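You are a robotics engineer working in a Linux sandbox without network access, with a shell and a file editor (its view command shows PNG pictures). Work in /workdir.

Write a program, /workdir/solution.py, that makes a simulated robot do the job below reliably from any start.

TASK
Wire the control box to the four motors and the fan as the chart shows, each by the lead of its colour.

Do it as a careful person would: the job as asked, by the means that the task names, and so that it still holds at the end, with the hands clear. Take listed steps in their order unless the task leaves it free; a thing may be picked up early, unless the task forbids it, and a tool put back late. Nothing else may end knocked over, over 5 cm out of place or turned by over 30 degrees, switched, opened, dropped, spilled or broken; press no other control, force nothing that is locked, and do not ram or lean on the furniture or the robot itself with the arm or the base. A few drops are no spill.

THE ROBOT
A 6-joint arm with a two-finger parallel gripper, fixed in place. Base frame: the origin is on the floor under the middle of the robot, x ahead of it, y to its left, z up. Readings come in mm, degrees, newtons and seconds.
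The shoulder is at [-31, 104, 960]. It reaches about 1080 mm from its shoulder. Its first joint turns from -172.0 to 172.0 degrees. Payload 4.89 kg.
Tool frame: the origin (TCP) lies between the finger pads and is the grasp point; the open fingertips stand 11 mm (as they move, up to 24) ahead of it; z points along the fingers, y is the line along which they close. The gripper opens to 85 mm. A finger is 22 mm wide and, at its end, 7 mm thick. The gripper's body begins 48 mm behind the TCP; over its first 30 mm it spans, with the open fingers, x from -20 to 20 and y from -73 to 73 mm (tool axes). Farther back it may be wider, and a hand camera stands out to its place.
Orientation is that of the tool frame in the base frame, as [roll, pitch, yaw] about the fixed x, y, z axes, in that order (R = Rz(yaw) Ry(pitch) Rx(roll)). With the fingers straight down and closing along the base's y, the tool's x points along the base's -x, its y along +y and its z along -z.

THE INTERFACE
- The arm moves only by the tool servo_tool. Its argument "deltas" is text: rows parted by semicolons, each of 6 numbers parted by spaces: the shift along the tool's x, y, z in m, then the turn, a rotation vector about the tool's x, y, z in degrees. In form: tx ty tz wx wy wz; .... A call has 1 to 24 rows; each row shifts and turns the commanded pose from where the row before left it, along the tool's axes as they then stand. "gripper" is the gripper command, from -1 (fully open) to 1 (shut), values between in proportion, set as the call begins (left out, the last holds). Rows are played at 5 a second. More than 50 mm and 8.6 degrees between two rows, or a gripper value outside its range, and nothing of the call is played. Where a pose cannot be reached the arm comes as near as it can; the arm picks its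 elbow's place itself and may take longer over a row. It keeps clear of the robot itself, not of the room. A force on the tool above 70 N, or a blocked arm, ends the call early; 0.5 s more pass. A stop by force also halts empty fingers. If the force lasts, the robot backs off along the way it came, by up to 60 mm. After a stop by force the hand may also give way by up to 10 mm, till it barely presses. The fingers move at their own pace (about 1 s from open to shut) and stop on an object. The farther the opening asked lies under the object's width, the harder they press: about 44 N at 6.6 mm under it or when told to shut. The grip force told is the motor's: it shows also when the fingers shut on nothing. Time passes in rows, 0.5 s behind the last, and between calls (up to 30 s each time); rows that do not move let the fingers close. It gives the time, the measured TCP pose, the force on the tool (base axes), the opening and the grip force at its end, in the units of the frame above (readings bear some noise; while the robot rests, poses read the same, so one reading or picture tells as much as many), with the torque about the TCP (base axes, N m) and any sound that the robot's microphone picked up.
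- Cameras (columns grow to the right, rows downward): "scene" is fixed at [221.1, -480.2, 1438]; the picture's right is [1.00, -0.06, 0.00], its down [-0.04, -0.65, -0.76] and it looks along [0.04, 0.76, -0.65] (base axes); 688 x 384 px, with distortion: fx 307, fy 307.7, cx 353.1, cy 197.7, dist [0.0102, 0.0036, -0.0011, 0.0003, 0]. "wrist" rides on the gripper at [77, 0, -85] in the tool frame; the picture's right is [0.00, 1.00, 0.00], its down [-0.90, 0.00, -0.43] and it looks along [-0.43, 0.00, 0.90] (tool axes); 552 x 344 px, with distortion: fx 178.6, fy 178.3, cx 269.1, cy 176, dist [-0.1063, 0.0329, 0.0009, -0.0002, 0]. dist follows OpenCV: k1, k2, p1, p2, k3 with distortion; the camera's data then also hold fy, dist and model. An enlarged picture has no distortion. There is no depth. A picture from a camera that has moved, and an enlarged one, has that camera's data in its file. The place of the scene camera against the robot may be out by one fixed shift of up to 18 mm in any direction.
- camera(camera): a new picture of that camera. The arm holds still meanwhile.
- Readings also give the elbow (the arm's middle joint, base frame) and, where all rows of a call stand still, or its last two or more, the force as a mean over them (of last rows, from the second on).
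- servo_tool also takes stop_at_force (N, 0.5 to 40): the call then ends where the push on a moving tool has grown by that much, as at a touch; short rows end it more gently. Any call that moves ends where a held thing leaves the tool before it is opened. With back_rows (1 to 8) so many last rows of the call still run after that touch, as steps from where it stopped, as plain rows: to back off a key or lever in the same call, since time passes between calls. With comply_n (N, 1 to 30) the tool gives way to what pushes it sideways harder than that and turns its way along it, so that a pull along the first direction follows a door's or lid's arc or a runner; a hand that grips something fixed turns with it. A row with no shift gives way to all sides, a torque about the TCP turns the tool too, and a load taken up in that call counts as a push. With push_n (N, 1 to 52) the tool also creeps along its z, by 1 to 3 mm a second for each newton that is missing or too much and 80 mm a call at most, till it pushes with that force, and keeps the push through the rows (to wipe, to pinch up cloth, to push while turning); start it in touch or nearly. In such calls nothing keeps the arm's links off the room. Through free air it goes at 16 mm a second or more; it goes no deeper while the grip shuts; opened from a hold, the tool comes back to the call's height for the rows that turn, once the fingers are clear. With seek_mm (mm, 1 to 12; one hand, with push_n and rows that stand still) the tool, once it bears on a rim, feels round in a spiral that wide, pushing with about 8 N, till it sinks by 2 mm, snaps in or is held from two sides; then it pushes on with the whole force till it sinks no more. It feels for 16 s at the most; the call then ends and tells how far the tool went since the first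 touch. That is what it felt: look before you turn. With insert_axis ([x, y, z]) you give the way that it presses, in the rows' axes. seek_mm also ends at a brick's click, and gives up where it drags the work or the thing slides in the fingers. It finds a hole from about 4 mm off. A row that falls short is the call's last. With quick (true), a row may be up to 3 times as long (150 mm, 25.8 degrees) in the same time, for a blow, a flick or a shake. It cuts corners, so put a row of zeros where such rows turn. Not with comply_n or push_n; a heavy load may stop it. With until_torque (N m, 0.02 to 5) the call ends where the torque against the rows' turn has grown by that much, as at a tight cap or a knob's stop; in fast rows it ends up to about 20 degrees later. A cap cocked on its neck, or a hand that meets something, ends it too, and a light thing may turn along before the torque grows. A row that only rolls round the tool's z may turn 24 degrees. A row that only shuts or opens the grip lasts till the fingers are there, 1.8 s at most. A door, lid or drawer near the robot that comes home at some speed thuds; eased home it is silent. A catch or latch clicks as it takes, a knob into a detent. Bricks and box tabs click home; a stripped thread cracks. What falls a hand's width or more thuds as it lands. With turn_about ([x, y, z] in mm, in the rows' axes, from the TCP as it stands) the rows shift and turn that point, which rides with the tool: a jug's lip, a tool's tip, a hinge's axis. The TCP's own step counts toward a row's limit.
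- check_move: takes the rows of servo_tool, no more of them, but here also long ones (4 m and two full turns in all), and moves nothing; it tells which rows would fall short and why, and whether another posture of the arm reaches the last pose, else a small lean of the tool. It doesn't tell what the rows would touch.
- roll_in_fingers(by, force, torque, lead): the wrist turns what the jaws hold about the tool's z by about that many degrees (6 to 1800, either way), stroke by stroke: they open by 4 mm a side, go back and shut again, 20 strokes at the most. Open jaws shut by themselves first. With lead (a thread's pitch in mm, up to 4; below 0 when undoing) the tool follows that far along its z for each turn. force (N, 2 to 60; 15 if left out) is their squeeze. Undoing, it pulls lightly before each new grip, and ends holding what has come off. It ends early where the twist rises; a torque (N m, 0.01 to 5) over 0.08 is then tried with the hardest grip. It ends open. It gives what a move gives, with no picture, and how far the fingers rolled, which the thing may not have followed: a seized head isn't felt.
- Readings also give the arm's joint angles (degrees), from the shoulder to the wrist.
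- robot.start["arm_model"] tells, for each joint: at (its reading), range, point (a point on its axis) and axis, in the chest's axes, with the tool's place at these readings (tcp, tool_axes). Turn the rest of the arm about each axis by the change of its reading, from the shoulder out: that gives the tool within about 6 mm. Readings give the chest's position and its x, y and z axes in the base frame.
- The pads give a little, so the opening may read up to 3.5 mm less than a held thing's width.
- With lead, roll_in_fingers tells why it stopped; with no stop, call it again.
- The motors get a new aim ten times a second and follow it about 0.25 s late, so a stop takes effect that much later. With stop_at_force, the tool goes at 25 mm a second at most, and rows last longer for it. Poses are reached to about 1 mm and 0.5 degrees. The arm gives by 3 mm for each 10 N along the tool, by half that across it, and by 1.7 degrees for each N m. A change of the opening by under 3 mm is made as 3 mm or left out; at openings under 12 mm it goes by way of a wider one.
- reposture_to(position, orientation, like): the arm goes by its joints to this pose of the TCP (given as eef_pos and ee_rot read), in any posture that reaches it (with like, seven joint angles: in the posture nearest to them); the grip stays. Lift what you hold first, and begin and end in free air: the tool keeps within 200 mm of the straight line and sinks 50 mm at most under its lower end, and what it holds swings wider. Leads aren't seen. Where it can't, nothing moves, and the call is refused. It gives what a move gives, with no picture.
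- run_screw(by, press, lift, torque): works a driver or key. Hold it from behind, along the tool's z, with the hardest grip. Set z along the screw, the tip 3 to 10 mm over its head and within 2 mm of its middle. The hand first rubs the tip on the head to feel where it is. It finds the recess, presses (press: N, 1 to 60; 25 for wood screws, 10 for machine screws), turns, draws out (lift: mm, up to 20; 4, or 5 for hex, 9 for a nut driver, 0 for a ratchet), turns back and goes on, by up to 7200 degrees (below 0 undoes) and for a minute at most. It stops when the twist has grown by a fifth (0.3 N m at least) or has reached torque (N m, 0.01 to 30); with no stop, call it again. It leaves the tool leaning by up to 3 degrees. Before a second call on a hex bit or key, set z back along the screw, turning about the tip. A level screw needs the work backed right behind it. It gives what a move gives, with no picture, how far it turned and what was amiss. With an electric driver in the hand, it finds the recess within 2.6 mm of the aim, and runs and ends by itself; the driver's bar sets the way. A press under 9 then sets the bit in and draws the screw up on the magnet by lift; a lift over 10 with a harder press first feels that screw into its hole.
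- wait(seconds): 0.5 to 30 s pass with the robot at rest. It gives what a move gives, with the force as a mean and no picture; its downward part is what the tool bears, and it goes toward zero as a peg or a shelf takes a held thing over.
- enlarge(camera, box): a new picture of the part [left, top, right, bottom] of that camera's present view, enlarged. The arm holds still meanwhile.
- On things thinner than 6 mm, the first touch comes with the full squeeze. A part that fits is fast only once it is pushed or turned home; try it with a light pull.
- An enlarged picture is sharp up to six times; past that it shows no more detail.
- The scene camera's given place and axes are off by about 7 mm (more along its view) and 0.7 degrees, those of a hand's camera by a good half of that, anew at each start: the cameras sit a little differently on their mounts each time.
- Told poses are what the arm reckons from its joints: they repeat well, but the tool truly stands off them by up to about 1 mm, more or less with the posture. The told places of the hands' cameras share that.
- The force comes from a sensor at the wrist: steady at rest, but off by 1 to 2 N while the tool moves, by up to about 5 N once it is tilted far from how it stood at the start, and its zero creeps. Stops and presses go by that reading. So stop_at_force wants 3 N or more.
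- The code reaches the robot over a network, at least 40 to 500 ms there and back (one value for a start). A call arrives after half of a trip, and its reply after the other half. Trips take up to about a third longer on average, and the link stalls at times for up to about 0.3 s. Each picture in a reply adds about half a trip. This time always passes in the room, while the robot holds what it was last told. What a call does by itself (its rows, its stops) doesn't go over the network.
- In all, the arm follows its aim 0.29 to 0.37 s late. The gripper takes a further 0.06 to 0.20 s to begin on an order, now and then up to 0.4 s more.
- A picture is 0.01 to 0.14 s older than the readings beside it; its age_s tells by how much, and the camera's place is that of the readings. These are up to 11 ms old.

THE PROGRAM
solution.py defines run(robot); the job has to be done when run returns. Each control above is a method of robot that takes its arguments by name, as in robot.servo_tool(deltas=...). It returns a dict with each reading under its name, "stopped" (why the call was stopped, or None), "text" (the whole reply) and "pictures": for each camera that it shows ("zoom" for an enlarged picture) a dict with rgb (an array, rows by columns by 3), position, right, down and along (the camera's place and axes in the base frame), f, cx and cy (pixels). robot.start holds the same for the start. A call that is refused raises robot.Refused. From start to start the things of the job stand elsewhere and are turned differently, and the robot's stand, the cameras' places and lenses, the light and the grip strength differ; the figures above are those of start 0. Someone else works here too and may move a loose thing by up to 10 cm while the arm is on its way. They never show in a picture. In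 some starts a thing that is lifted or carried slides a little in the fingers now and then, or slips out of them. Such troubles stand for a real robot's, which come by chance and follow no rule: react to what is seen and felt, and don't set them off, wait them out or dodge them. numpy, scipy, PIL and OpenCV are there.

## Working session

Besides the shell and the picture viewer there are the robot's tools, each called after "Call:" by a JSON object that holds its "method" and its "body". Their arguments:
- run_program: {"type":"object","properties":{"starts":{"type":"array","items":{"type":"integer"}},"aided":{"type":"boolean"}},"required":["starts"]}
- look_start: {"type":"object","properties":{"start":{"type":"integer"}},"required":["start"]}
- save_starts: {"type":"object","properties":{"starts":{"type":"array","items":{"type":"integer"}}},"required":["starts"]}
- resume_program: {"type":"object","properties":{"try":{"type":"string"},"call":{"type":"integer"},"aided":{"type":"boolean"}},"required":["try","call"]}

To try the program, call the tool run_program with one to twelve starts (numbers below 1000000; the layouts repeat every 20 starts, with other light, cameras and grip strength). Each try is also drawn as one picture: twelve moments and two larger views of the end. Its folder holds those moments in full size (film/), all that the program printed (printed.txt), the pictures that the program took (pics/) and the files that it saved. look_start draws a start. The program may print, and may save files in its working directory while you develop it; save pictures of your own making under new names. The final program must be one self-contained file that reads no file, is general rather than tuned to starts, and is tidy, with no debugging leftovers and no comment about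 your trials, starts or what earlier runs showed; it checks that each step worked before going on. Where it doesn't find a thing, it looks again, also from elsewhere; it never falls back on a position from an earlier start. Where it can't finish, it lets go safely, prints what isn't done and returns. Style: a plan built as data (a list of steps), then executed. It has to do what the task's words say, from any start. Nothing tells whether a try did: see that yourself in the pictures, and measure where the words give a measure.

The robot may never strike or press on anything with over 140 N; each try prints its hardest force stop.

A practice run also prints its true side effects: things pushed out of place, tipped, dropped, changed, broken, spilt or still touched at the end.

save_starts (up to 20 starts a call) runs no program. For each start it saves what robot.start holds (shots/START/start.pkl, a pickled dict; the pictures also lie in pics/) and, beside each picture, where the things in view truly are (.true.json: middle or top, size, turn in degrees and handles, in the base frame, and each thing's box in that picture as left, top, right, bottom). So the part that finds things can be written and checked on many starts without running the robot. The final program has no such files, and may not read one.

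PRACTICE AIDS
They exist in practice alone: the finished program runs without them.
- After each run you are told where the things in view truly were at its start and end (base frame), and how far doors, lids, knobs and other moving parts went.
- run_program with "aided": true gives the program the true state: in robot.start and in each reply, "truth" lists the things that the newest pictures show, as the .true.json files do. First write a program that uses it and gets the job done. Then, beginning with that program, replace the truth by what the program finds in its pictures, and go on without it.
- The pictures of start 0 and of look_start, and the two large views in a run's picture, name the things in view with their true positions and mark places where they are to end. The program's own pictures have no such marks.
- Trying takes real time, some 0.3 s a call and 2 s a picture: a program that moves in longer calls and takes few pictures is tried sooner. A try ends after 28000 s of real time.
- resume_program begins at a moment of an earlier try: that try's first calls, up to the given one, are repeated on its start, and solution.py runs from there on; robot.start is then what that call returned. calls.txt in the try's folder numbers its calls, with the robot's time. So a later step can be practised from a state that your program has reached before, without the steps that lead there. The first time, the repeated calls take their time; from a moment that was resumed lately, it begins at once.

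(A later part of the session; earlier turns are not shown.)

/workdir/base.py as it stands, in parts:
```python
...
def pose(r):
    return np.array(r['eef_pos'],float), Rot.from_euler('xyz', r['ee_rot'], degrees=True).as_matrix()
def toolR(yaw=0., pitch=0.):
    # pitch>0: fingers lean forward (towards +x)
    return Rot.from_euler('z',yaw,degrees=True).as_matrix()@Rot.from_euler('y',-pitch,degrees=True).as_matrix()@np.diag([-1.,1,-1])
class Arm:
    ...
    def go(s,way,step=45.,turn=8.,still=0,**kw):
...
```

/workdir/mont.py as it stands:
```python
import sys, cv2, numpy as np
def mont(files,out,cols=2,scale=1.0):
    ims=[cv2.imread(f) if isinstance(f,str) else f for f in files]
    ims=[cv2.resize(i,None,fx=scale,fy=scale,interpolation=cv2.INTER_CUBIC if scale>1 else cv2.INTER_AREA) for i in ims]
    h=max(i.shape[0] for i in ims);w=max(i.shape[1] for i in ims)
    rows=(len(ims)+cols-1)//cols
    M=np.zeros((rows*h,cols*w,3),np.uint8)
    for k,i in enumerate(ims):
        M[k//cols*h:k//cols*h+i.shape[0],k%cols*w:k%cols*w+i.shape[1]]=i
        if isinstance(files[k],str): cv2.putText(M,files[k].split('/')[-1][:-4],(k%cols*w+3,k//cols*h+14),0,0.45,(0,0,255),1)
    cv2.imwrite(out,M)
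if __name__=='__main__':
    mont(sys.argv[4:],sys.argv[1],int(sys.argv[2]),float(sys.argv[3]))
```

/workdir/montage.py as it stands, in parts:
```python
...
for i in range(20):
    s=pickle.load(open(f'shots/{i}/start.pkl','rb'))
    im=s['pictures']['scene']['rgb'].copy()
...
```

View /workdir/pics/a.png

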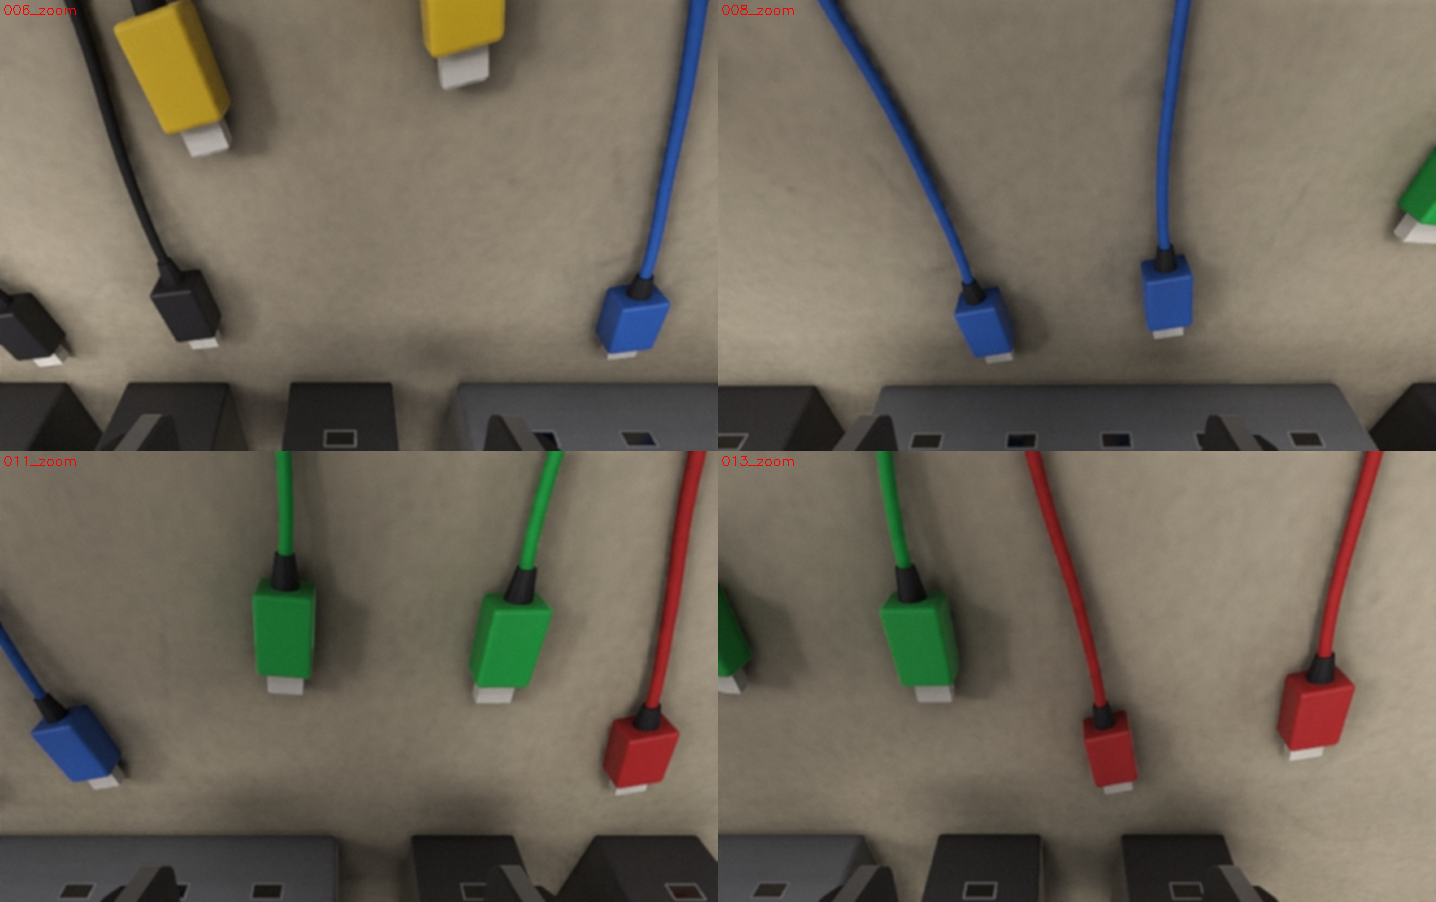

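```bash
cd /workdir; cat base.py > solution.py; cat >> solution.py <<'E'
def run(robot):
    a=Arm(robot)
    out=[]
    r=a.go([((600,60,960),toolR(0,45))])
    out.append(robot.camera(camera='wrist'))
    for y in (-200,-100,0,60,120,200,300):
        r=a.go([((660,y,850),toolR(0,35))])
        out.append(robot.camera(camera='wrist'))
        r=robot.enlarge(camera='wrist',box=[200,110,340,197])
        out.append(r)
    pickle.dump(out,open('out.pkl','wb'))
E
```

```text
(no output)
```

Call:
{"method": "run_program", "body": {"starts": [0], "aided": true}}

```text
start 0: the program ran to its end; ended at 19 s after 23 calls; force stops 0; side effects: none; picture: runs/003_start0/film.png
truly, at the start (base frame, mm): red lead middle [534.0, 335.0, 743.0]; red plug middle [631.0, 396.0, 748.0], turned -78.0 degrees; red plug middle [650.0, 322.0, 748.0], turned -76.0 degrees; green lead middle [494.0, 224.0, 743.0]; green plug middle [605.0, 257.0, 748.0], turned -90.0 degrees; green plug middle [601.0, 184.0, 748.0], turned -95.0 degrees; blue lead middle [547.0, 38.0, 743.0]; blue plug middle [647.0, 97.0, 748.0], turned -79.0 degrees; blue plug middle [662.0, 23.0, 748.0], turned -79.0 degrees; yellow lead middle [457.0, -132.0, 743.0]; yellow plug middle [554.0, -69.0, 748.0], turned -77.0 degrees; yellow plug middle [572.0, -143.0, 748.0], turned -77.0 degrees; black lead middle [552.0, -217.0, 743.0]; black plug middle [655.0, -163.0, 748.0], turned -81.0 degrees; black plug middle [666.0, -238.0, 748.0], turned -81.0 degrees
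truly, at the end (base frame, mm): red lead middle [534.0, 335.0, 743.0]; red plug middle [631.0, 396.0, 748.0], turned -78.0 degrees; red plug middle [650.0, 322.0, 748.0], turned -76.0 degrees; green lead middle [494.0, 224.0, 743.0]; green plug middle [605.0, 257.0, 748.0], turned -90.0 degrees; green plug middle [601.0, 184.0, 748.0], turned -95.0 degrees; blue lead middle [547.0, 38.0, 743.0]; blue plug middle [647.0, 97.0, 748.0], turned -79.0 degrees; blue plug middle [662.0, 23.0, 748.0], turned -79.0 degrees; yellow lead middle [457.0, -132.0, 743.0]; yellow plug middle [554.0, -69.0, 748.0], turned -77.0 degrees; yellow plug middle [572.0, -143.0, 748.0], turned -77.0 degrees; black lead middle [552.0, -217.0, 743.0]; black plug middle [655.0, -163.0, 748.0], turned -81.0 degrees; black plug middle [666.0, -238.0, 748.0], turned -81.0 degrees; wiring chart middle [933.0, 177.0, 873.0], turned -90.0 degrees
```

```bash
cd /workdir; d=$(ls -d runs/* | tail -1); ls $d/pics; python3 - <<E
import glob,cv2
from mont import mont
z=sorted(glob.glob('$d/pics/*zoom*.png')); w=sorted(glob.glob('$d/pics/*wrist*.png'))
mont([cv2.imread(f)[::-1,::-1] for f in z+w[1:3]],'pics/a.png',3,1.0)
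E
```

```text
000_scene.json
000_scene.png
000_wrist.json
000_wrist.png
002_wrist.json
002_wrist.png
005_wrist.json
005_wrist.png
006_zoom.json
006_zoom.png
008_wrist.json
008_wrist.png
009_zoom.json
009_zoom.png
011_wrist.json
011_wrist.png
012_zoom.json
012_zoom.png
015_wrist.json
015_wrist.png
016_zoom.json
016_zoom.png
018_wrist.json
018_wrist.png
019_zoom.json
019_zoom.png
021_wrist.json
021_wrist.png
022_zoom.json
022_zoom.png
025_wrist.json
025_wrist.png
026_zoom.json
026_zoom.png
```

View /workdir/pics/a.png

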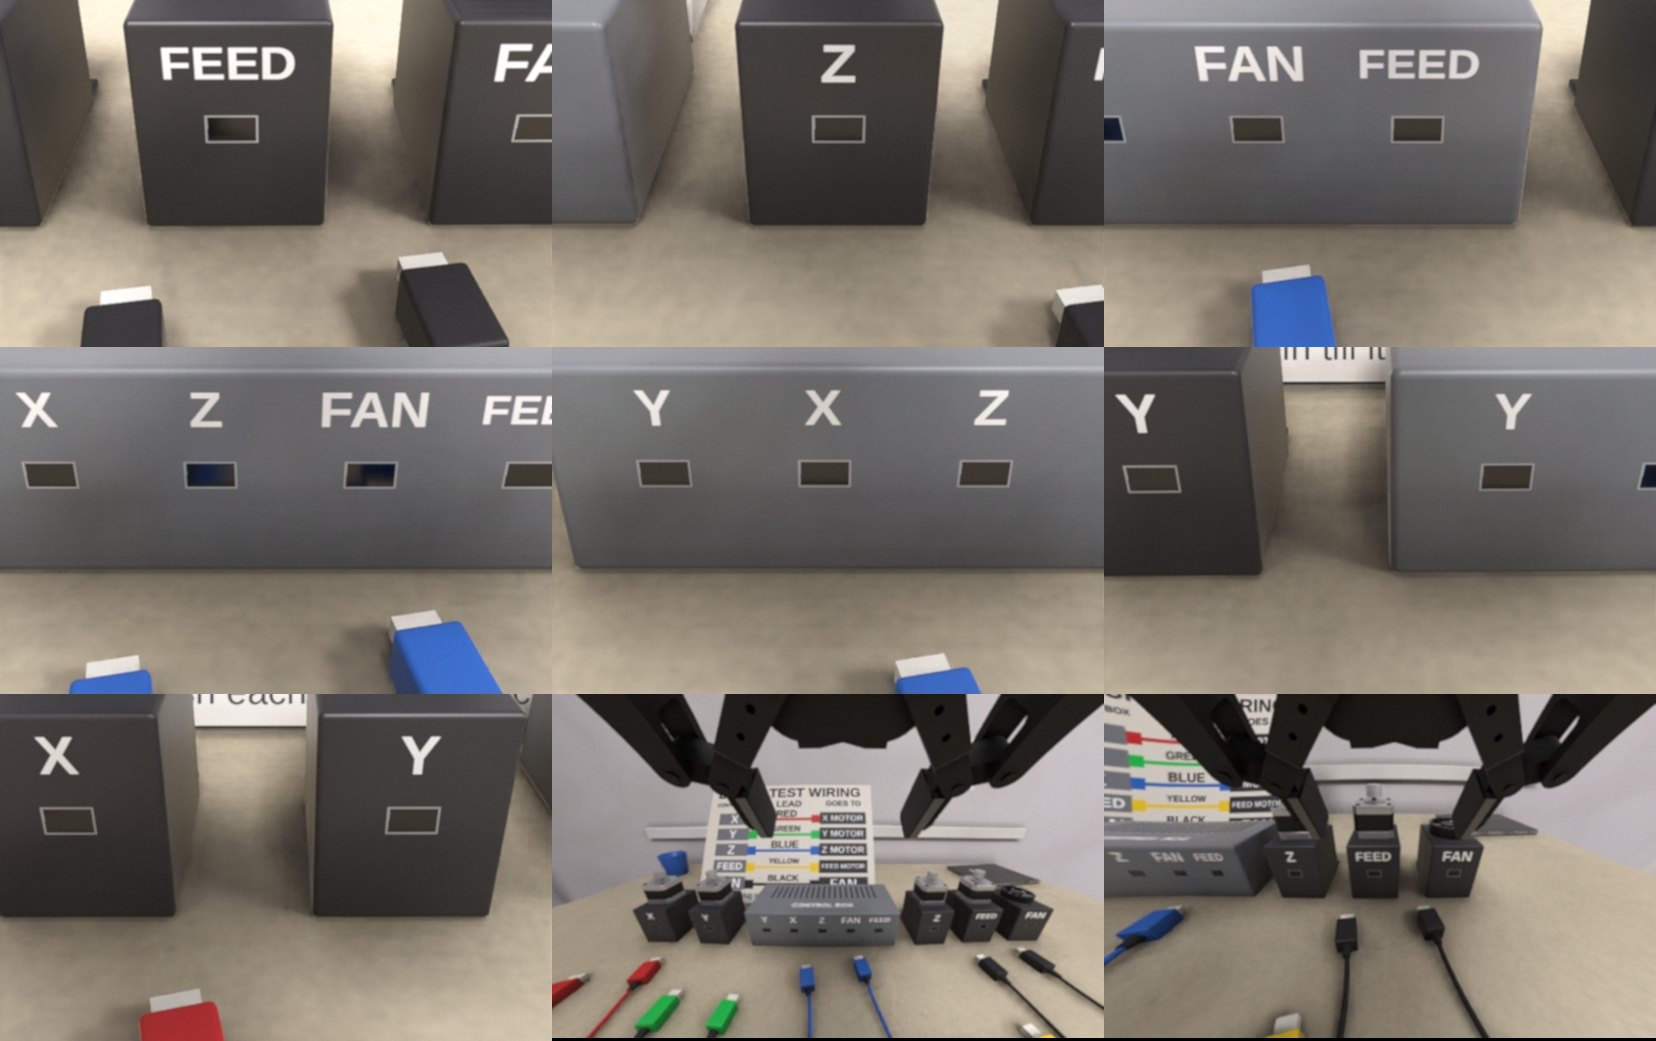

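```bash
cd /workdir; cat > geo.py <<'E'
import numpy as np, cv2, pickle
class Cam:
    def __init__(s,p):
        s.rgb=p['rgb']; s.pos=np.array(p['position'],float)
        s.R=np.array([p['right'],p['down'],p['along']],float)
        s.K=np.array([[p['f'],0,p['cx']],[0,p.get('fy',p['f']),p['cy']],[0,0,1.]])
        s.dist=np.array(p.get('dist',np.zeros(5)),float)
    def proj(s,X):
        X=np.asarray(X,float); c=(X-s.pos)@s.R.T
        x,y=c[...,0]/c[...,2],c[...,1]/c[...,2]
        k1,k2,p1,p2,k3=s.dist; r2=x*x+y*y; g=1+k1*r2+k2*r2**2+k3*r2**3
        return np.stack([s.K[0,0]*(x*g+2*p1*x*y+p2*(r2+2*x*x))+s.K[0,2], s.K[1,1]*(y*g+p1*(r2+2*y*y)+2*p2*x*y)+s.K[1,2]],-1)
    def ray(s,uv):
        uv=np.asarray(uv,float).reshape(-1,1,2)
        n=cv2.undistortPoints(uv,s.K,s.dist).reshape(-1,2)
        return np.c_[n,np.ones(len(n))]@s.R
    def warp(s,o,u,v,w,h):
        i,j=np.meshgrid(np.arange(w),np.arange(h))
        X=np.array(o)+i[...,None]*np.array(u)+j[...,None]*np.array(v)
        m=s.proj(X).astype(np.float32)
        return cv2.remap(s.rgb,m[...,0],m[...,1],cv2.INTER_CUBIC)
def tri(cs,uvs):
    A=np.zeros((3,3));b=np.zeros(3)
    for c,uv in zip(cs,uvs):
        d=c.ray(uv)[0];d/=np.linalg.norm(d);M=np.eye(3)-np.outer(d,d);A+=M;b+=M@c.pos
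    return np.linalg.solve(A,b)
E
python3 - <<'E'
from geo import *
out=pickle.load(open('runs/003_start0/out.pkl','rb'))
print(out[1].keys()); print({k:v for k,v in out[2]['pictures']['zoom'].items() if k!='rgb'});print({k:v for k,v in out[1]['pictures']['wrist'].items() if k!='rgb'}); print(out[2]['text'], out[1]['text'])
Z=[Cam(o['pictures']['zoom']) for o in out[2::2]]
f=lambda x,y:(551-x,346-y)
print(tri([Z[2],Z[3]],[f(1257-1104,129),f(370,475-347)]))
print(tri([Z[3],Z[4]],[f(50,475-347),f(824-552,473-347)]))
print(tri([Z[4],Z[5]],[f(665-552,473-347),f(1507-1104,477-347)]))
E
```

```text
dict_keys(['stopped', 'text', 'taken', 'truth', 'pictures'])
{'position': array([ 549.1, -198.5,  875.2]), 'right': array([ 0.0067,  1.    , -0.0018]), 'down': array([ 0.4902, -0.0017,  0.8716]), 'along': array([ 0.8716, -0.0067, -0.4901]), 'f': 682.7, 'cx': 272.2, 'cy': 262.7, 'age_s': 0.037}
{'position': array([ 549.1, -198.6,  875.1]), 'right': array([ 0.0065,  1.    , -0.0015]), 'down': array([ 0.4904, -0.0019,  0.8715]), 'along': array([ 0.8715, -0.0064, -0.4903]), 'f': 178.6, 'cx': 269.1, 'cy': 176.0, 'fy': 178.3, 'dist': array([-0.1063,  0.0329,  0.0009, -0.0002,  0.    ]), 'model': 'radial', 'age_s': 0.021}
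3.82 times; it has an f, cx and cy of its own taken
[705.77261684  34.25297294 772.7909843 ]
[705.90930055 122.20648998 772.62067908]
[706.0656038  165.93345742 772.58440895]
```

```bash
cd /workdir; grep -o '"name": "wiring chart[^}]*' shots/11/pics/*.true.json; python3 - <<'E'
from geo import *
from mont import mont
ims=[]
for i in range(20):
    s=pickle.load(open(f'shots/{i}/start.pkl','rb'))
    c=Cam(s['pictures']['scene'])
    im=c.warp([1100,700,740],[0,-3.5,0],[-3.5,0,0],400,230)[:,:,::-1].copy()
    cv2.putText(im,str(i),(5,25),0,0.9,(0,0,255),2)
    for x in (400,600,800,1000): cv2.line(im,(0,int((1100-x)/3.5)),(12,int((1100-x)/3.5)),(0,0,255),1)
    ims.append(im)
mont(ims,'pics/a.png',4)
E
```

```text
shots/11/pics/000_scene.true.json:"name": "wiring chart", "centre": [954.0, 0.0, 873.0], "size": [420.0, 193.0, 265.0], "yaw": -92.0, "tilt": 0, "foot_top_z": [740.0, 1005.0], "box": [343, 63, 478, 203]
shots/11/pics/000_wrist.true.json:"name": "wiring chart", "centre": [954.0, 0.0, 873.0], "size": [420.0, 193.0, 265.0], "yaw": -92.0, "tilt": 0, "foot_top_z": [740.0, 1005.0], "box": [140, 238, 345, 380]
```

View /workdir/pics/a.png

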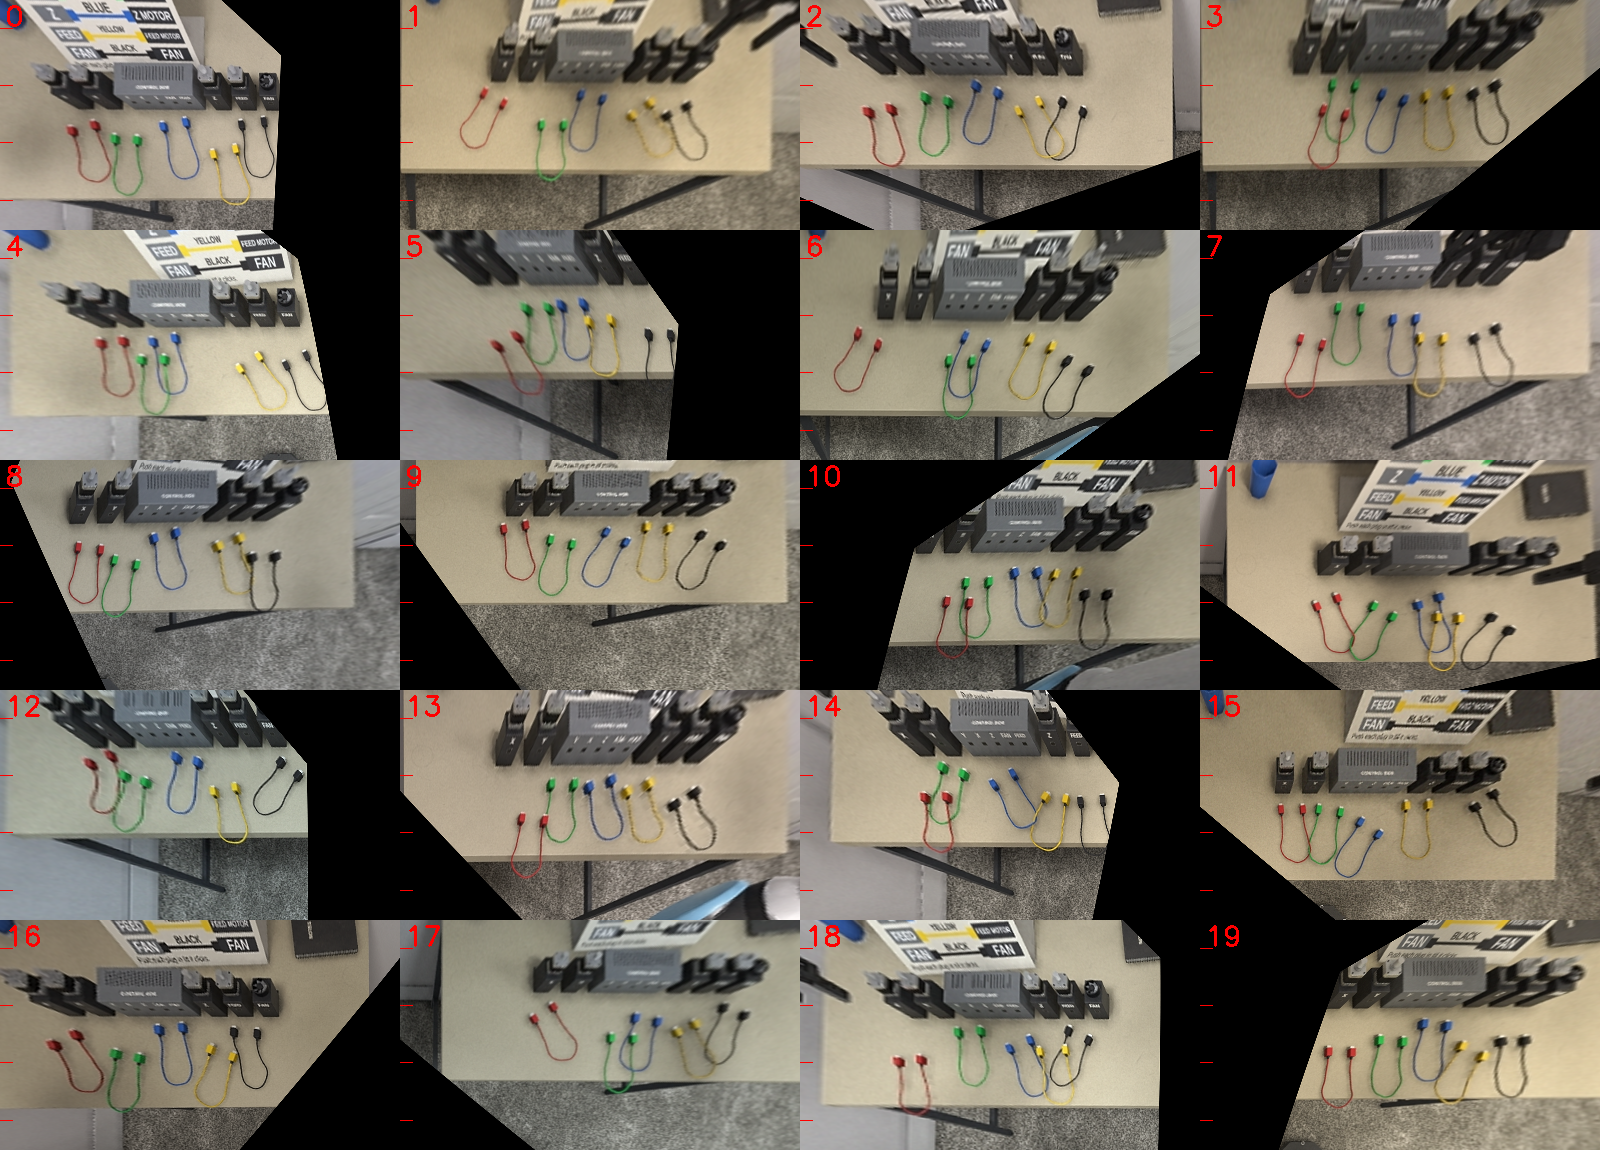

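```bash
cd /workdir; cat base.py > solution.py; cat >> solution.py <<'E'
def rep(tag,r):
    print(tag,r['eef_pos'],r['ee_rot'],r['wrist_force'],r['wrist_torque'],r['width'],r['grasp_force'],r['stopped'],[l for l in r['text'].split('\n') if 'ound' in l or 'lick' in l])
def g(w): return 1-2*w/85
def run(robot):
    a=Arm(robot)
    out=[]
    def shot(box=(205,150,335,260)):
        r=robot.enlarge(camera='wrist',box=list(box)); out.append((a.r,r))
    P=20
    c=np.array([647,97,748.]); yaw=11
    d=np.array([np.cos(np.radians(yaw)),np.sin(np.radians(yaw)),0])
    R=toolR(yaw,P)
    tcp=c-9*d-R[:,2]*18; tcp[2]=768.5
    r=a.go([(tcp+[-0,0,60],R)],gripper=g(40),still=2);rep('above',r)
    shot()
    r=a.go([(tcp,R)],step=15,still=2);rep('down',r)
    shot()
    r=a.go([],still=3,gripper=1);rep('grip',r)
    shot()
    off=c-a.p
    off=np.array([off@d,0,off[2]])
    print(off)
    R=toolR(0,P)
    S=np.array([706,78.2,772.7])
    pre=S-off-[22+8,0,0]
    r=a.go([(tcp+[0,0,30],None),(pre,R)],step=20,still=2);rep('pre',r)
    r=a.go([(pre,R)],step=20,still=2);rep('pre',r)
    shot()
    out.append((a.r,robot.camera(camera='wrist')))
    out.append((a.r,robot.enlarge(camera='scene',box=[450,190,570,270])))
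    for k in range(14):
        r=a.go([(pre+[4+2*k,0,0],R)],still=2);rep(f'in{k}',r)
        if abs(r['wrist_force'][0])>25: break
    shot()
    out.append((a.r,robot.enlarge(camera='scene',box=[450,190,570,270])))
    print(r['text'])
    pickle.dump(out,open('out.pkl','wb'))
E
cat > show.py <<'E'
import glob,cv2,sys,json
from mont import mont
d=sorted(glob.glob('runs/*'))[-1] if len(sys.argv)<2 or sys.argv[1]=='-' else glob.glob(f'runs/{sys.argv[1]}*')[0]
fs=sorted(f for f in glob.glob(d+'/pics/*.png') if '/000_' not in f)
if len(sys.argv)>4: fs=eval('fs['+sys.argv[4]+']') if ':' in sys.argv[4] else [fs[int(k)] for k in sys.argv[4].split(',')]
ims=[]
for f in fs:
    j=json.load(open(f[:-3]+'json')); im=cv2.imread(f)
    if j['position'][2]<1250: im=im[::-1,::-1].copy()
    cv2.putText(im,f.split('/')[-1][:-4],(3,14),0,0.5,(0,0,255),1); ims.append(im)
mont(ims,'pics/a.png',int(sys.argv[2]) if len(sys.argv)>2 else 3,float(sys.argv[3]) if len(sys.argv)>3 else 1)
E
```

```text
(no output)
```

Call:
{"method": "run_program", "body": {"starts": [0], "aided": true}}

```text
start 0: the program ran to its end; ended at 26 s after 21 calls; force stops 0; side effects: rig blue plug a is still touched; picture: runs/004_start0/film.png
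truly, at the start (base frame, mm): red lead middle [534.0, 335.0, 743.0]; red plug middle [631.0, 396.0, 748.0], turned -78.0 degrees; red plug middle [650.0, 322.0, 748.0], turned -76.0 degrees; green lead middle [494.0, 224.0, 743.0]; green plug middle [605.0, 257.0, 748.0], turned -90.0 degrees; green plug middle [601.0, 184.0, 748.0], turned -95.0 degrees; blue lead middle [547.0, 38.0, 743.0]; blue plug middle [647.0, 97.0, 748.0], turned -79.0 degrees; blue plug middle [662.0, 23.0, 748.0], turned -79.0 degrees; yellow lead middle [457.0, -132.0, 743.0]; yellow plug middle [554.0, -69.0, 748.0], turned -77.0 degrees; yellow plug middle [572.0, -143.0, 748.0], turned -77.0 degrees; black lead middle [552.0, -217.0, 743.0]; black plug middle [655.0, -163.0, 748.0], turned -81.0 degrees; black plug middle [666.0, -238.0, 748.0], turned -81.0 degrees
truly, at the end (base frame, mm): red lead middle [534.0, 335.0, 743.0]; red plug middle [650.0, 322.0, 748.0], turned -76.0 degrees; green lead middle [494.0, 224.0, 743.0]; green plug middle [605.0, 257.0, 748.0], turned -90.0 degrees; green plug middle [601.0, 184.0, 748.0], turned -95.0 degrees; blue lead middle [567.0, 47.0, 749.0]; blue plug middle [688.0, 78.0, 772.0], turned -90.0 degrees; blue plug middle [662.0, 23.0, 748.0], turned -79.0 degrees; yellow lead middle [457.0, -132.0, 743.0]; yellow plug middle [554.0, -69.0, 748.0], turned -77.0 degrees; yellow plug middle [572.0, -143.0, 748.0], turned -77.0 degrees; black lead middle [552.0, -217.0, 743.0]; black plug middle [655.0, -163.0, 748.0], turned -81.0 degrees; black plug middle [666.0, -238.0, 748.0], turned -81.0 degrees; wiring chart middle [933.0, 177.0, 873.0], turned -90.0 degrees
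above [631.8, 93.8, 828.5] [179.8, 19.9, -169.4] [-0.3, -1.0, 0.5] [0.12, -0.03, 0.03] 40.8 0.2 None []
down [632.2, 93.3, 768.2] [179.8, 19.9, -168.9] [0.1, -1.2, 0.6] [0.16, 0.01, 0.06] 40.8 0.0 None []
grip [632.2, 93.4, 768.4] [-179.7, 19.8, -168.7] [0.0, -1.2, 0.5] [0.14, 0.01, 0.06] 18.1 44.1 None []
[ 15.2149947   0.        -20.4      ]
pre [661.5, 78.7, 793.5] [179.7, 20.3, -179.7] [-0.3, -0.9, 0.3] [0.13, -0.03, 0.04] 18.1 43.8 None []
pre [660.4, 77.9, 793.2] [-179.8, 19.8, 179.9] [-0.1, -0.7, 0.1] [0.08, -0.02, 0.02] 18.1 44.0 None []
in0 [664.5, 78.6, 793.0] [179.7, 20.3, 179.7] [0.0, -0.7, 0.2] [0.1, -0.03, 0.02] 18.1 43.5 None []
in1 [667.1, 77.6, 792.8] [-179.8, 19.8, 179.9] [0.2, -0.9, 0.5] [0.1, 0.05, 0.02] 18.1 43.8 None []
in2 [668.2, 78.6, 792.8] [-179.7, 20.3, -179.6] [-0.3, -0.9, 0.0] [0.11, -0.05, 0.03] 18.1 44.0 None []
in3 [671.6, 78.5, 793.9] [179.7, 19.8, 179.7] [0.0, -0.6, -0.2] [0.07, -0.04, 0.0] 18.1 43.5 None []
in4 [672.6, 78.3, 792.5] [-179.8, 19.8, -179.6] [-0.1, -0.9, 0.1] [0.11, -0.03, 0.03] 18.1 43.7 None []
in5 [672.8, 78.4, 792.4] [179.7, 20.0, 179.7] [-5.5, -0.4, 1.0] [0.12, 0.03, 0.03] 18.1 44.2 None []
in6 [673.0, 78.4, 792.8] [180.0, 19.3, 180.0] [-16.9, 2.2, 1.9] [0.1, 0.23, 0.01] 18.1 43.5 None []
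in7 [673.1, 78.5, 792.9] [-179.9, 19.1, 179.9] [-34.8, -0.3, 5.4] [0.07, 0.51, 0.0] 18.1 43.9 None []
time_s: 25.0
eef_pos: [673.1, 78.5, 792.9]
ee_rot: [-179.9, 19.1, 179.9]
wrist_force: [-34.8, -0.3, 5.4]
mean force: [-34.03, -0.22, 5.35]
wrist_torque: [0.07, 0.51, 0.0]
width: 18.1
grasp_force: 43.9
joint angles: [-6.0, 31.6, 0.0, 116.6, 167.1, 88.2, -5.5]
elbow: [282.0, -16.0, 1322.0]
joints allow a turn about the tool's z of: [180.0, -170.0]
chest position: [-0.8, -0.0, 960.0]
chest axes: [[1.0, 0.0, 0.0009], [0.0, 1.0, 0.0], [-0.0009, 0.0, 1.0]]
```

```bash
cd /workdir; d=$(ls -d runs/* | tail -1); head -12 $d/printed.txt; python3 show.py
```

```text
above [631.8, 93.8, 828.5] [179.8, 19.9, -169.4] [-0.3, -1.0, 0.5] [0.12, -0.03, 0.03] 40.8 0.2 None []
down [632.2, 93.3, 768.2] [179.8, 19.9, -168.9] [0.1, -1.2, 0.6] [0.16, 0.01, 0.06] 40.8 0.0 None []
grip [632.2, 93.4, 768.4] [-179.7, 19.8, -168.7] [0.0, -1.2, 0.5] [0.14, 0.01, 0.06] 18.1 44.1 None []
[ 15.2149947   0.        -20.4      ]
pre [661.5, 78.7, 793.5] [179.7, 20.3, -179.7] [-0.3, -0.9, 0.3] [0.13, -0.03, 0.04] 18.1 43.8 None []
pre [660.4, 77.9, 793.2] [-179.8, 19.8, 179.9] [-0.1, -0.7, 0.1] [0.08, -0.02, 0.02] 18.1 44.0 None []
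in0 [664.5, 78.6, 793.0] [179.7, 20.3, 179.7] [0.0, -0.7, 0.2] [0.1, -0.03, 0.02] 18.1 43.5 None []
in1 [667.1, 77.6, 792.8] [-179.8, 19.8, 179.9] [0.2, -0.9, 0.5] [0.1, 0.05, 0.02] 18.1 43.8 None []
in2 [668.2, 78.6, 792.8] [-179.7, 20.3, -179.6] [-0.3, -0.9, 0.0] [0.11, -0.05, 0.03] 18.1 44.0 None []
in3 [671.6, 78.5, 793.9] [179.7, 19.8, 179.7] [0.0, -0.6, -0.2] [0.07, -0.04, 0.0] 18.1 43.5 None []
in4 [672.6, 78.3, 792.5] [-179.8, 19.8, -179.6] [-0.1, -0.9, 0.1] [0.11, -0.03, 0.03] 18.1 43.7 None []
in5 [672.8, 78.4, 792.4] [179.7, 20.0, 179.7] [-5.5, -0.4, 1.0] [0.12, 0.03, 0.03] 18.1 44.2 None []
```

View /workdir/pics/a.png

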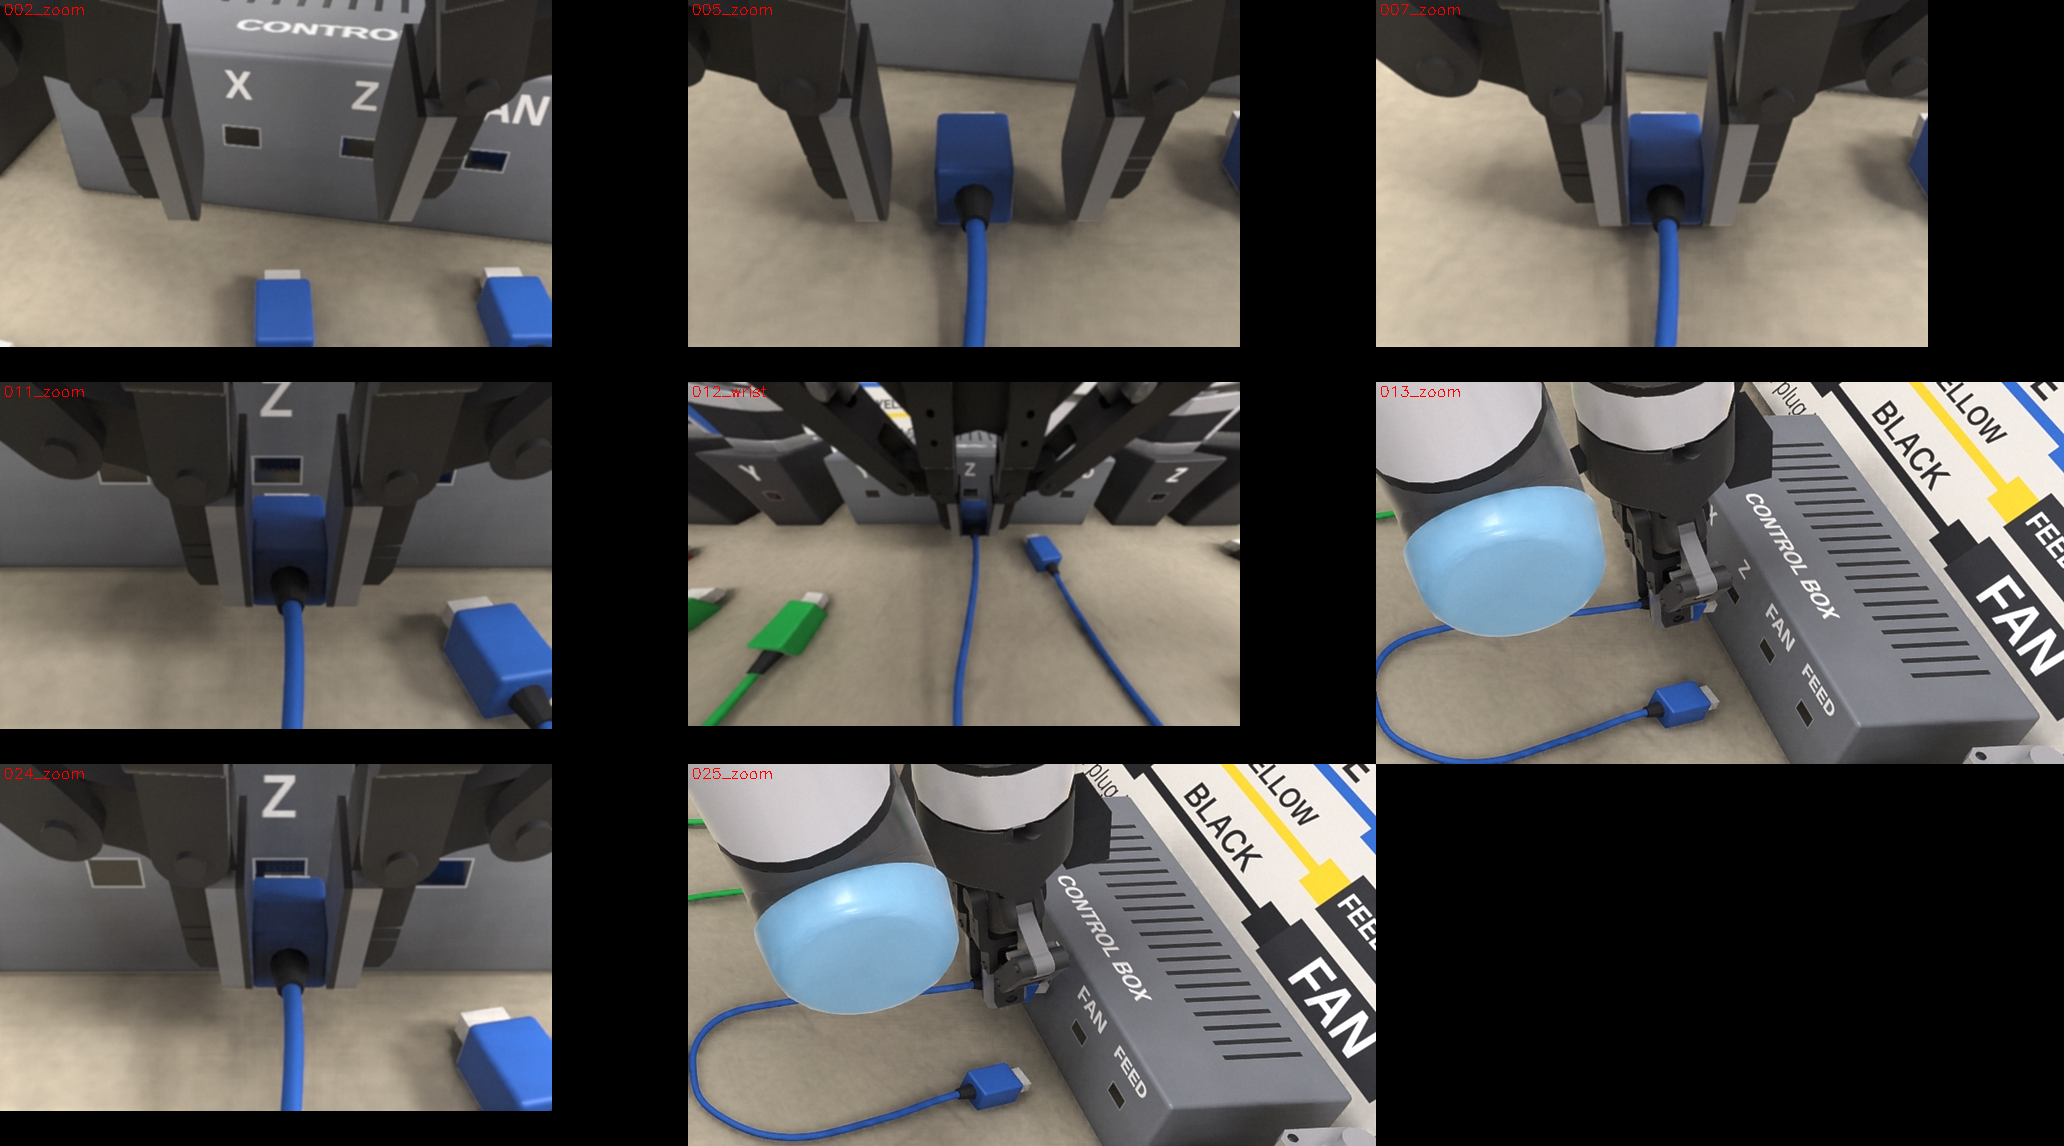

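```bash
cd /workdir; cat base.py > solution.py; cat >> solution.py <<'E'
def run(robot):
    a=Arm(robot)
    R=toolR(0,20)
    r=a.go([((640,80,830),R)],still=2,gripper=0.5)
    p0=np.array([640,80,830.])
    def rep(tag,r):
        p,Q=pose(r)
        print(tag,np.round(p-p0,1),np.round(np.degrees(Rot.from_matrix(Q@R.T).as_rotvec()),2),r['joint angles'],r['time_s'])
    rep('start',r)
    def mv(d,n=1,still=0,**kw):
        t=R.T@np.array(d)/1000/n
        r=robot.servo_tool(deltas=';'.join([f'{t[0]:.6f} {t[1]:.6f} {t[2]:.6f} 0 0 0']*n+['0 0 0 0 0 0']*still),**kw)
        rep(str(d),r)
    for d in [(0,0,0)]*2+[(2,0,0)]*4+[(0,0,0)]+[(0,0.3,0)]*4+[(0,-0.3,0)]*4+[(0,0,0.3)]*4+[(0,0,-0.3)]*4+[(-2,0,0)]*3:
        mv(d)
    for d in [(20,0,0),(-20,0,0),(20,0,0),(-20,0,0)]: mv(d,4,2)
    for d in [(10,0,0),(10,0,0),(-20,0,0)]: mv(d,4,0,stop_at_force=10)
E
```

```text
(no output)
```

Call:
{"method": "run_program", "body": {"starts": [0], "aided": true}}

```text
start 0: the program ran to its end; ended at 44 s after 34 calls; force stops 0; side effects: none; picture: runs/005_start0/film.png
truly, at the start (base frame, mm): red lead middle [534.0, 335.0, 743.0]; red plug middle [631.0, 396.0, 748.0], turned -78.0 degrees; red plug middle [650.0, 322.0, 748.0], turned -76.0 degrees; green lead middle [494.0, 224.0, 743.0]; green plug middle [605.0, 257.0, 748.0], turned -90.0 degrees; green plug middle [601.0, 184.0, 748.0], turned -95.0 degrees; blue lead middle [547.0, 38.0, 743.0]; blue plug middle [647.0, 97.0, 748.0], turned -79.0 degrees; blue plug middle [662.0, 23.0, 748.0], turned -79.0 degrees; yellow lead middle [457.0, -132.0, 743.0]; yellow plug middle [554.0, -69.0, 748.0], turned -77.0 degrees; yellow plug middle [572.0, -143.0, 748.0], turned -77.0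 degrees; black lead middle [552.0, -217.0, 743.0]; black plug middle [655.0, -163.0, 748.0], turned -81.0 degrees; black plug middle [666.0, -238.0, 748.0], turned -81.0 degrees
truly, at the end (base frame, mm): red lead middle [534.0, 335.0, 743.0]; red plug middle [631.0, 396.0, 748.0], turned -78.0 degrees; red plug middle [650.0, 322.0, 748.0], turned -76.0 degrees; green lead middle [494.0, 224.0, 743.0]; green plug middle [605.0, 257.0, 748.0], turned -90.0 degrees; green plug middle [601.0, 184.0, 748.0], turned -95.0 degrees; blue lead middle [547.0, 38.0, 743.0]; blue plug middle [647.0, 97.0, 748.0], turned -79.0 degrees; blue plug middle [662.0, 23.0, 748.0], turned -79.0 degrees; yellow lead middle [457.0, -132.0, 743.0]; yellow plug middle [554.0, -69.0, 748.0], turned -77.0 degrees; yellow plug middle [572.0, -143.0, 748.0], turned -77.0 degrees; black lead middle [552.0, -217.0, 743.0]; black plug middle [655.0, -163.0, 748.0], turned -81.0 degrees; black plug middle [666.0, -238.0, 748.0], turned -81.0 degrees; wiring chart middle [933.0, 177.0, 873.0], turned -90.0 degrees
2 0.6] [ 0.09 -0.1  -0.07] [-6.2, 24.6, 0.0, 120.9, 165.4, 87.8, -5.8] 11.8
(0, 0.3, 0) [7.9 0.2 0.6] [ 0.09 -0.1  -0.07] [-6.2, 24.6, 0.0, 120.9, 165.4, 87.8, -5.8] 12.9
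(0, 0.3, 0) [7.9 0.2 0.6] [ 0.09 -0.1  -0.07] [-6.2, 24.6, 0.0, 120.9, 165.4, 87.8, -5.8] 13.9
(0, 0.3, 0) [7.9 0.2 0.6] [ 0.09 -0.1  -0.07] [-6.2, 24.6, 0.0, 120.9, 165.4, 87.8, -5.8] 14.9
(0, -0.3, 0) [7.9 0.2 0.6] [ 0.09 -0.1  -0.07] [-6.2, 24.6, 0.0, 120.9, 165.4, 87.8, -5.8] 16.0
(0, -0.3, 0) [7.9 0.2 0.6] [ 0.09 -0.1  -0.07] [-6.2, 24.6, 0.0, 120.9, 165.4, 87.8, -5.8] 17.0
(0, -0.3, 0) [7.9 0.2 0.6] [ 0.09 -0.1  -0.07] [-6.2, 24.6, 0.0, 120.9, 165.4, 87.8, -5.8] 18.1
(0, -0.3, 0) [7.9 0.2 0.6] [ 0.09 -0.1  -0.07] [-6.2, 24.6, 0.0, 120.9, 165.4, 87.8, -5.8] 19.1
(0, 0, 0.3) [7.9 0.2 0.6] [ 0.09 -0.1  -0.07] [-6.2, 24.6, 0.0, 120.9, 165.4, 87.8, -5.8] 20.1
(0, 0, 0.3) [7.9 0.2 0.6] [ 0.09 -0.1  -0.07] [-6.2, 24.6, 0.0, 120.9, 165.4, 87.8, -5.8] 21.2
(0, 0, 0.3) [ 7.8 -0.7  1.4] [ 0.09 -0.1  -0.07] [-6.3, 24.4, 0.0, 120.9, 165.3, 87.7, -5.9] 22.2
(0, 0, 0.3) [ 7.8 -0.7  1.3] [ 0.09 -0.1  -0.07] [-6.3, 24.4, 0.0, 120.9, 165.3, 87.7, -5.9] 23.3
(0, 0, -0.3) [ 7.8 -0.6  1.3] [ 0.09 -0.1  -0.07] [-6.3, 24.4, 0.0, 120.9, 165.3, 87.7, -5.9] 24.3
(0, 0, -0.3) [ 7.8 -0.8  0.1] [ 0.09 -0.1  -0.07] [-6.3, 24.6, 0.0, 120.9, 165.4, 87.7, -5.9] 25.3
(0, 0, -0.3) [ 7.8 -0.8  0.2] [ 0.09 -0.1  -0.07] [-6.3, 24.6, 0.0, 120.9, 165.4, 87.7, -5.9] 26.4
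(0, 0, -0.3) [ 7.8 -0.8  0.2] [ 0.09 -0.1  -0.07] [-6.3, 24.6, 0.0, 120.9, 165.4, 87.7, -5.9] 27.4
(-2, 0, 0) [ 5.7 -0.6  0.4] [ 0.09 -0.1  -0.07] [-6.3, 24.4, 0.0, 121.2, 165.6, 87.7, -5.9] 28.4
(-2, 0, 0) [ 3.6 -0.5  0.6] [ 0.09 -0.1  -0.07] [-6.4, 24.2, 0.0, 121.6, 165.8, 87.7, -5.9] 29.5
(-2, 0, 0) [ 1.7 -0.5  0.5] [ 0.09 -0.1  -0.07] [-6.4, 24.0, 0.0, 121.9, 165.9, 87.7, -5.9] 30.5
(20, 0, 0) [21.8 -0.5  0.3] [ 0.09 -0.1  -0.07] [-6.1, 25.9, 0.0, 118.6, 164.4, 87.8, -5.7] 32.5
(-20, 0, 0) [ 2.5 -0.4  0.4] [ 0.09 -0.1  -0.07] [-6.3, 24.1, 0.0, 121.8, 165.8, 87.7, -5.9] 34.6
(20, 0, 0) [21.7 -0.5  0.4] [ 0.09 -0.1  -0.07] [-6.1, 25.8, 0.0, 118.6, 164.4, 87.8, -5.7] 36.6
(-20, 0, 0) [ 2.2 -0.3  0.6] [ 0.09 -0.1  -0.07] [-6.3, 24.0, 0.0, 121.8, 165.8, 87.7, -5.9] 38.6
(10, 0, 0) [12.  -1.  -0.6] [ 0.09 -0.1  -0.07] [-6.3, 25.1, 0.0, 120.3, 165.3, 87.8, -5.8] 40.3
(10, 0, 0) [21.5 -0.5 -0.2] [ 0.09 -0.1  -0.07] [-6.1, 25.9, 0.0, 118.7, 164.5, 87.8, -5.7] 41.9
(-20, 0, 0) [ 1.8 -0.2 -0.4] [ 0.09 -0.1  -0.07] [-6.4, 24.2, 0.0, 121.9, 166.0, 87.7, -5.9] 43.6
```

```bash
cd /workdir; head -10 runs/005_start0/printed.txt; cat base.py > solution.py; cat >> solution.py <<'E'
def run(robot):
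    a=Arm(robot)
    R=toolR(0,20)
    r=a.go([((670,80,800),R)],still=2,gripper=-0.2)
    out=[]
    def mv(d,w=(0,0,0),n=1,still=0,**kw):
        t=R.T@np.array(d)/1000/n; w=R.T@np.array(w)/n
        r=robot.servo_tool(deltas=';'.join([f'{t[0]:.6f} {t[1]:.6f} {t[2]:.6f} {w[0]:.5f} {w[1]:.5f} {w[2]:.5f}']*n+['0 0 0 0 0 0']*still),**kw)
        z=robot.enlarge(camera='wrist',box=[223,170,315,228])
        out.append((d,w,r,z))
    for d in [(0,0,0)]+[(0,0.3,0)]*6+[(0,-0.3,0)]*8+[(0,0,0.3)]*6+[(0,0,-0.3)]*8+[(0,3,0),(0,-3,0),(0,-3,0),(0,3,0),(0,0,3),(0,0,-3),(0,0,-3),(0,0,3)]:
        mv(d)
    for w in [(0,0.1,0)]*5+[(0,-0.1,0)]*6+[(0,0,0.1)]*5+[(0,0,-0.1)]*6: mv((0,0,0),w)
    pickle.dump(out,open('out.pkl','wb'))
E
```

```text
start [-0.2 -0.3  0.7] [ 0.09 -0.1  -0.07] [-6.4, 23.8, 0.0, 122.2, 166.0, 87.7, -5.9] 3.5
(0, 0, 0) [-0.3 -0.1  0.7] [ 0.09 -0.1  -0.07] [-6.4, 23.8, 0.0, 122.2, 166.0, 87.7, -5.9] 4.6
(0, 0, 0) [-0.2 -0.1  0.7] [ 0.09 -0.1  -0.07] [-6.4, 23.8, 0.0, 122.2, 166.0, 87.7, -5.9] 5.6
(2, 0, 0) [ 1.8 -0.4  0.4] [ 0.09 -0.1  -0.07] [-6.4, 24.0, 0.0, 121.9, 165.8, 87.7, -5.9] 6.7
(2, 0, 0) [ 3.7 -0.5  0.4] [ 0.09 -0.1  -0.07] [-6.4, 24.2, 0.0, 121.5, 165.7, 87.7, -5.9] 7.7
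(2, 0, 0) [ 6.  -0.7  0.4] [ 0.09 -0.1  -0.07] [-6.3, 24.4, 0.0, 121.2, 165.6, 87.7, -5.9] 8.7
(2, 0, 0) [ 7.8 -0.7  0.3] [ 0.09 -0.1  -0.07] [-6.3, 24.6, 0.0, 120.9, 165.4, 87.7, -5.9] 9.8
(0, 0, 0) [ 7.8 -0.8  0.4] [ 0.09 -0.1  -0.07] [-6.3, 24.6, 0.0, 120.9, 165.4, 87.7, -5.9] 10.8
(0, 0.3, 0) [7.9 0.2 0.6] [ 0.09 -0.1  -0.07] [-6.2, 24.6, 0.0, 120.9, 165.4, 87.8, -5.8] 11.8
(0, 0.3, 0) [7.9 0.2 0.6] [ 0.09 -0.1  -0.07] [-6.2, 24.6, 0.0, 120.9, 165.4, 87.8, -5.8] 12.9
```

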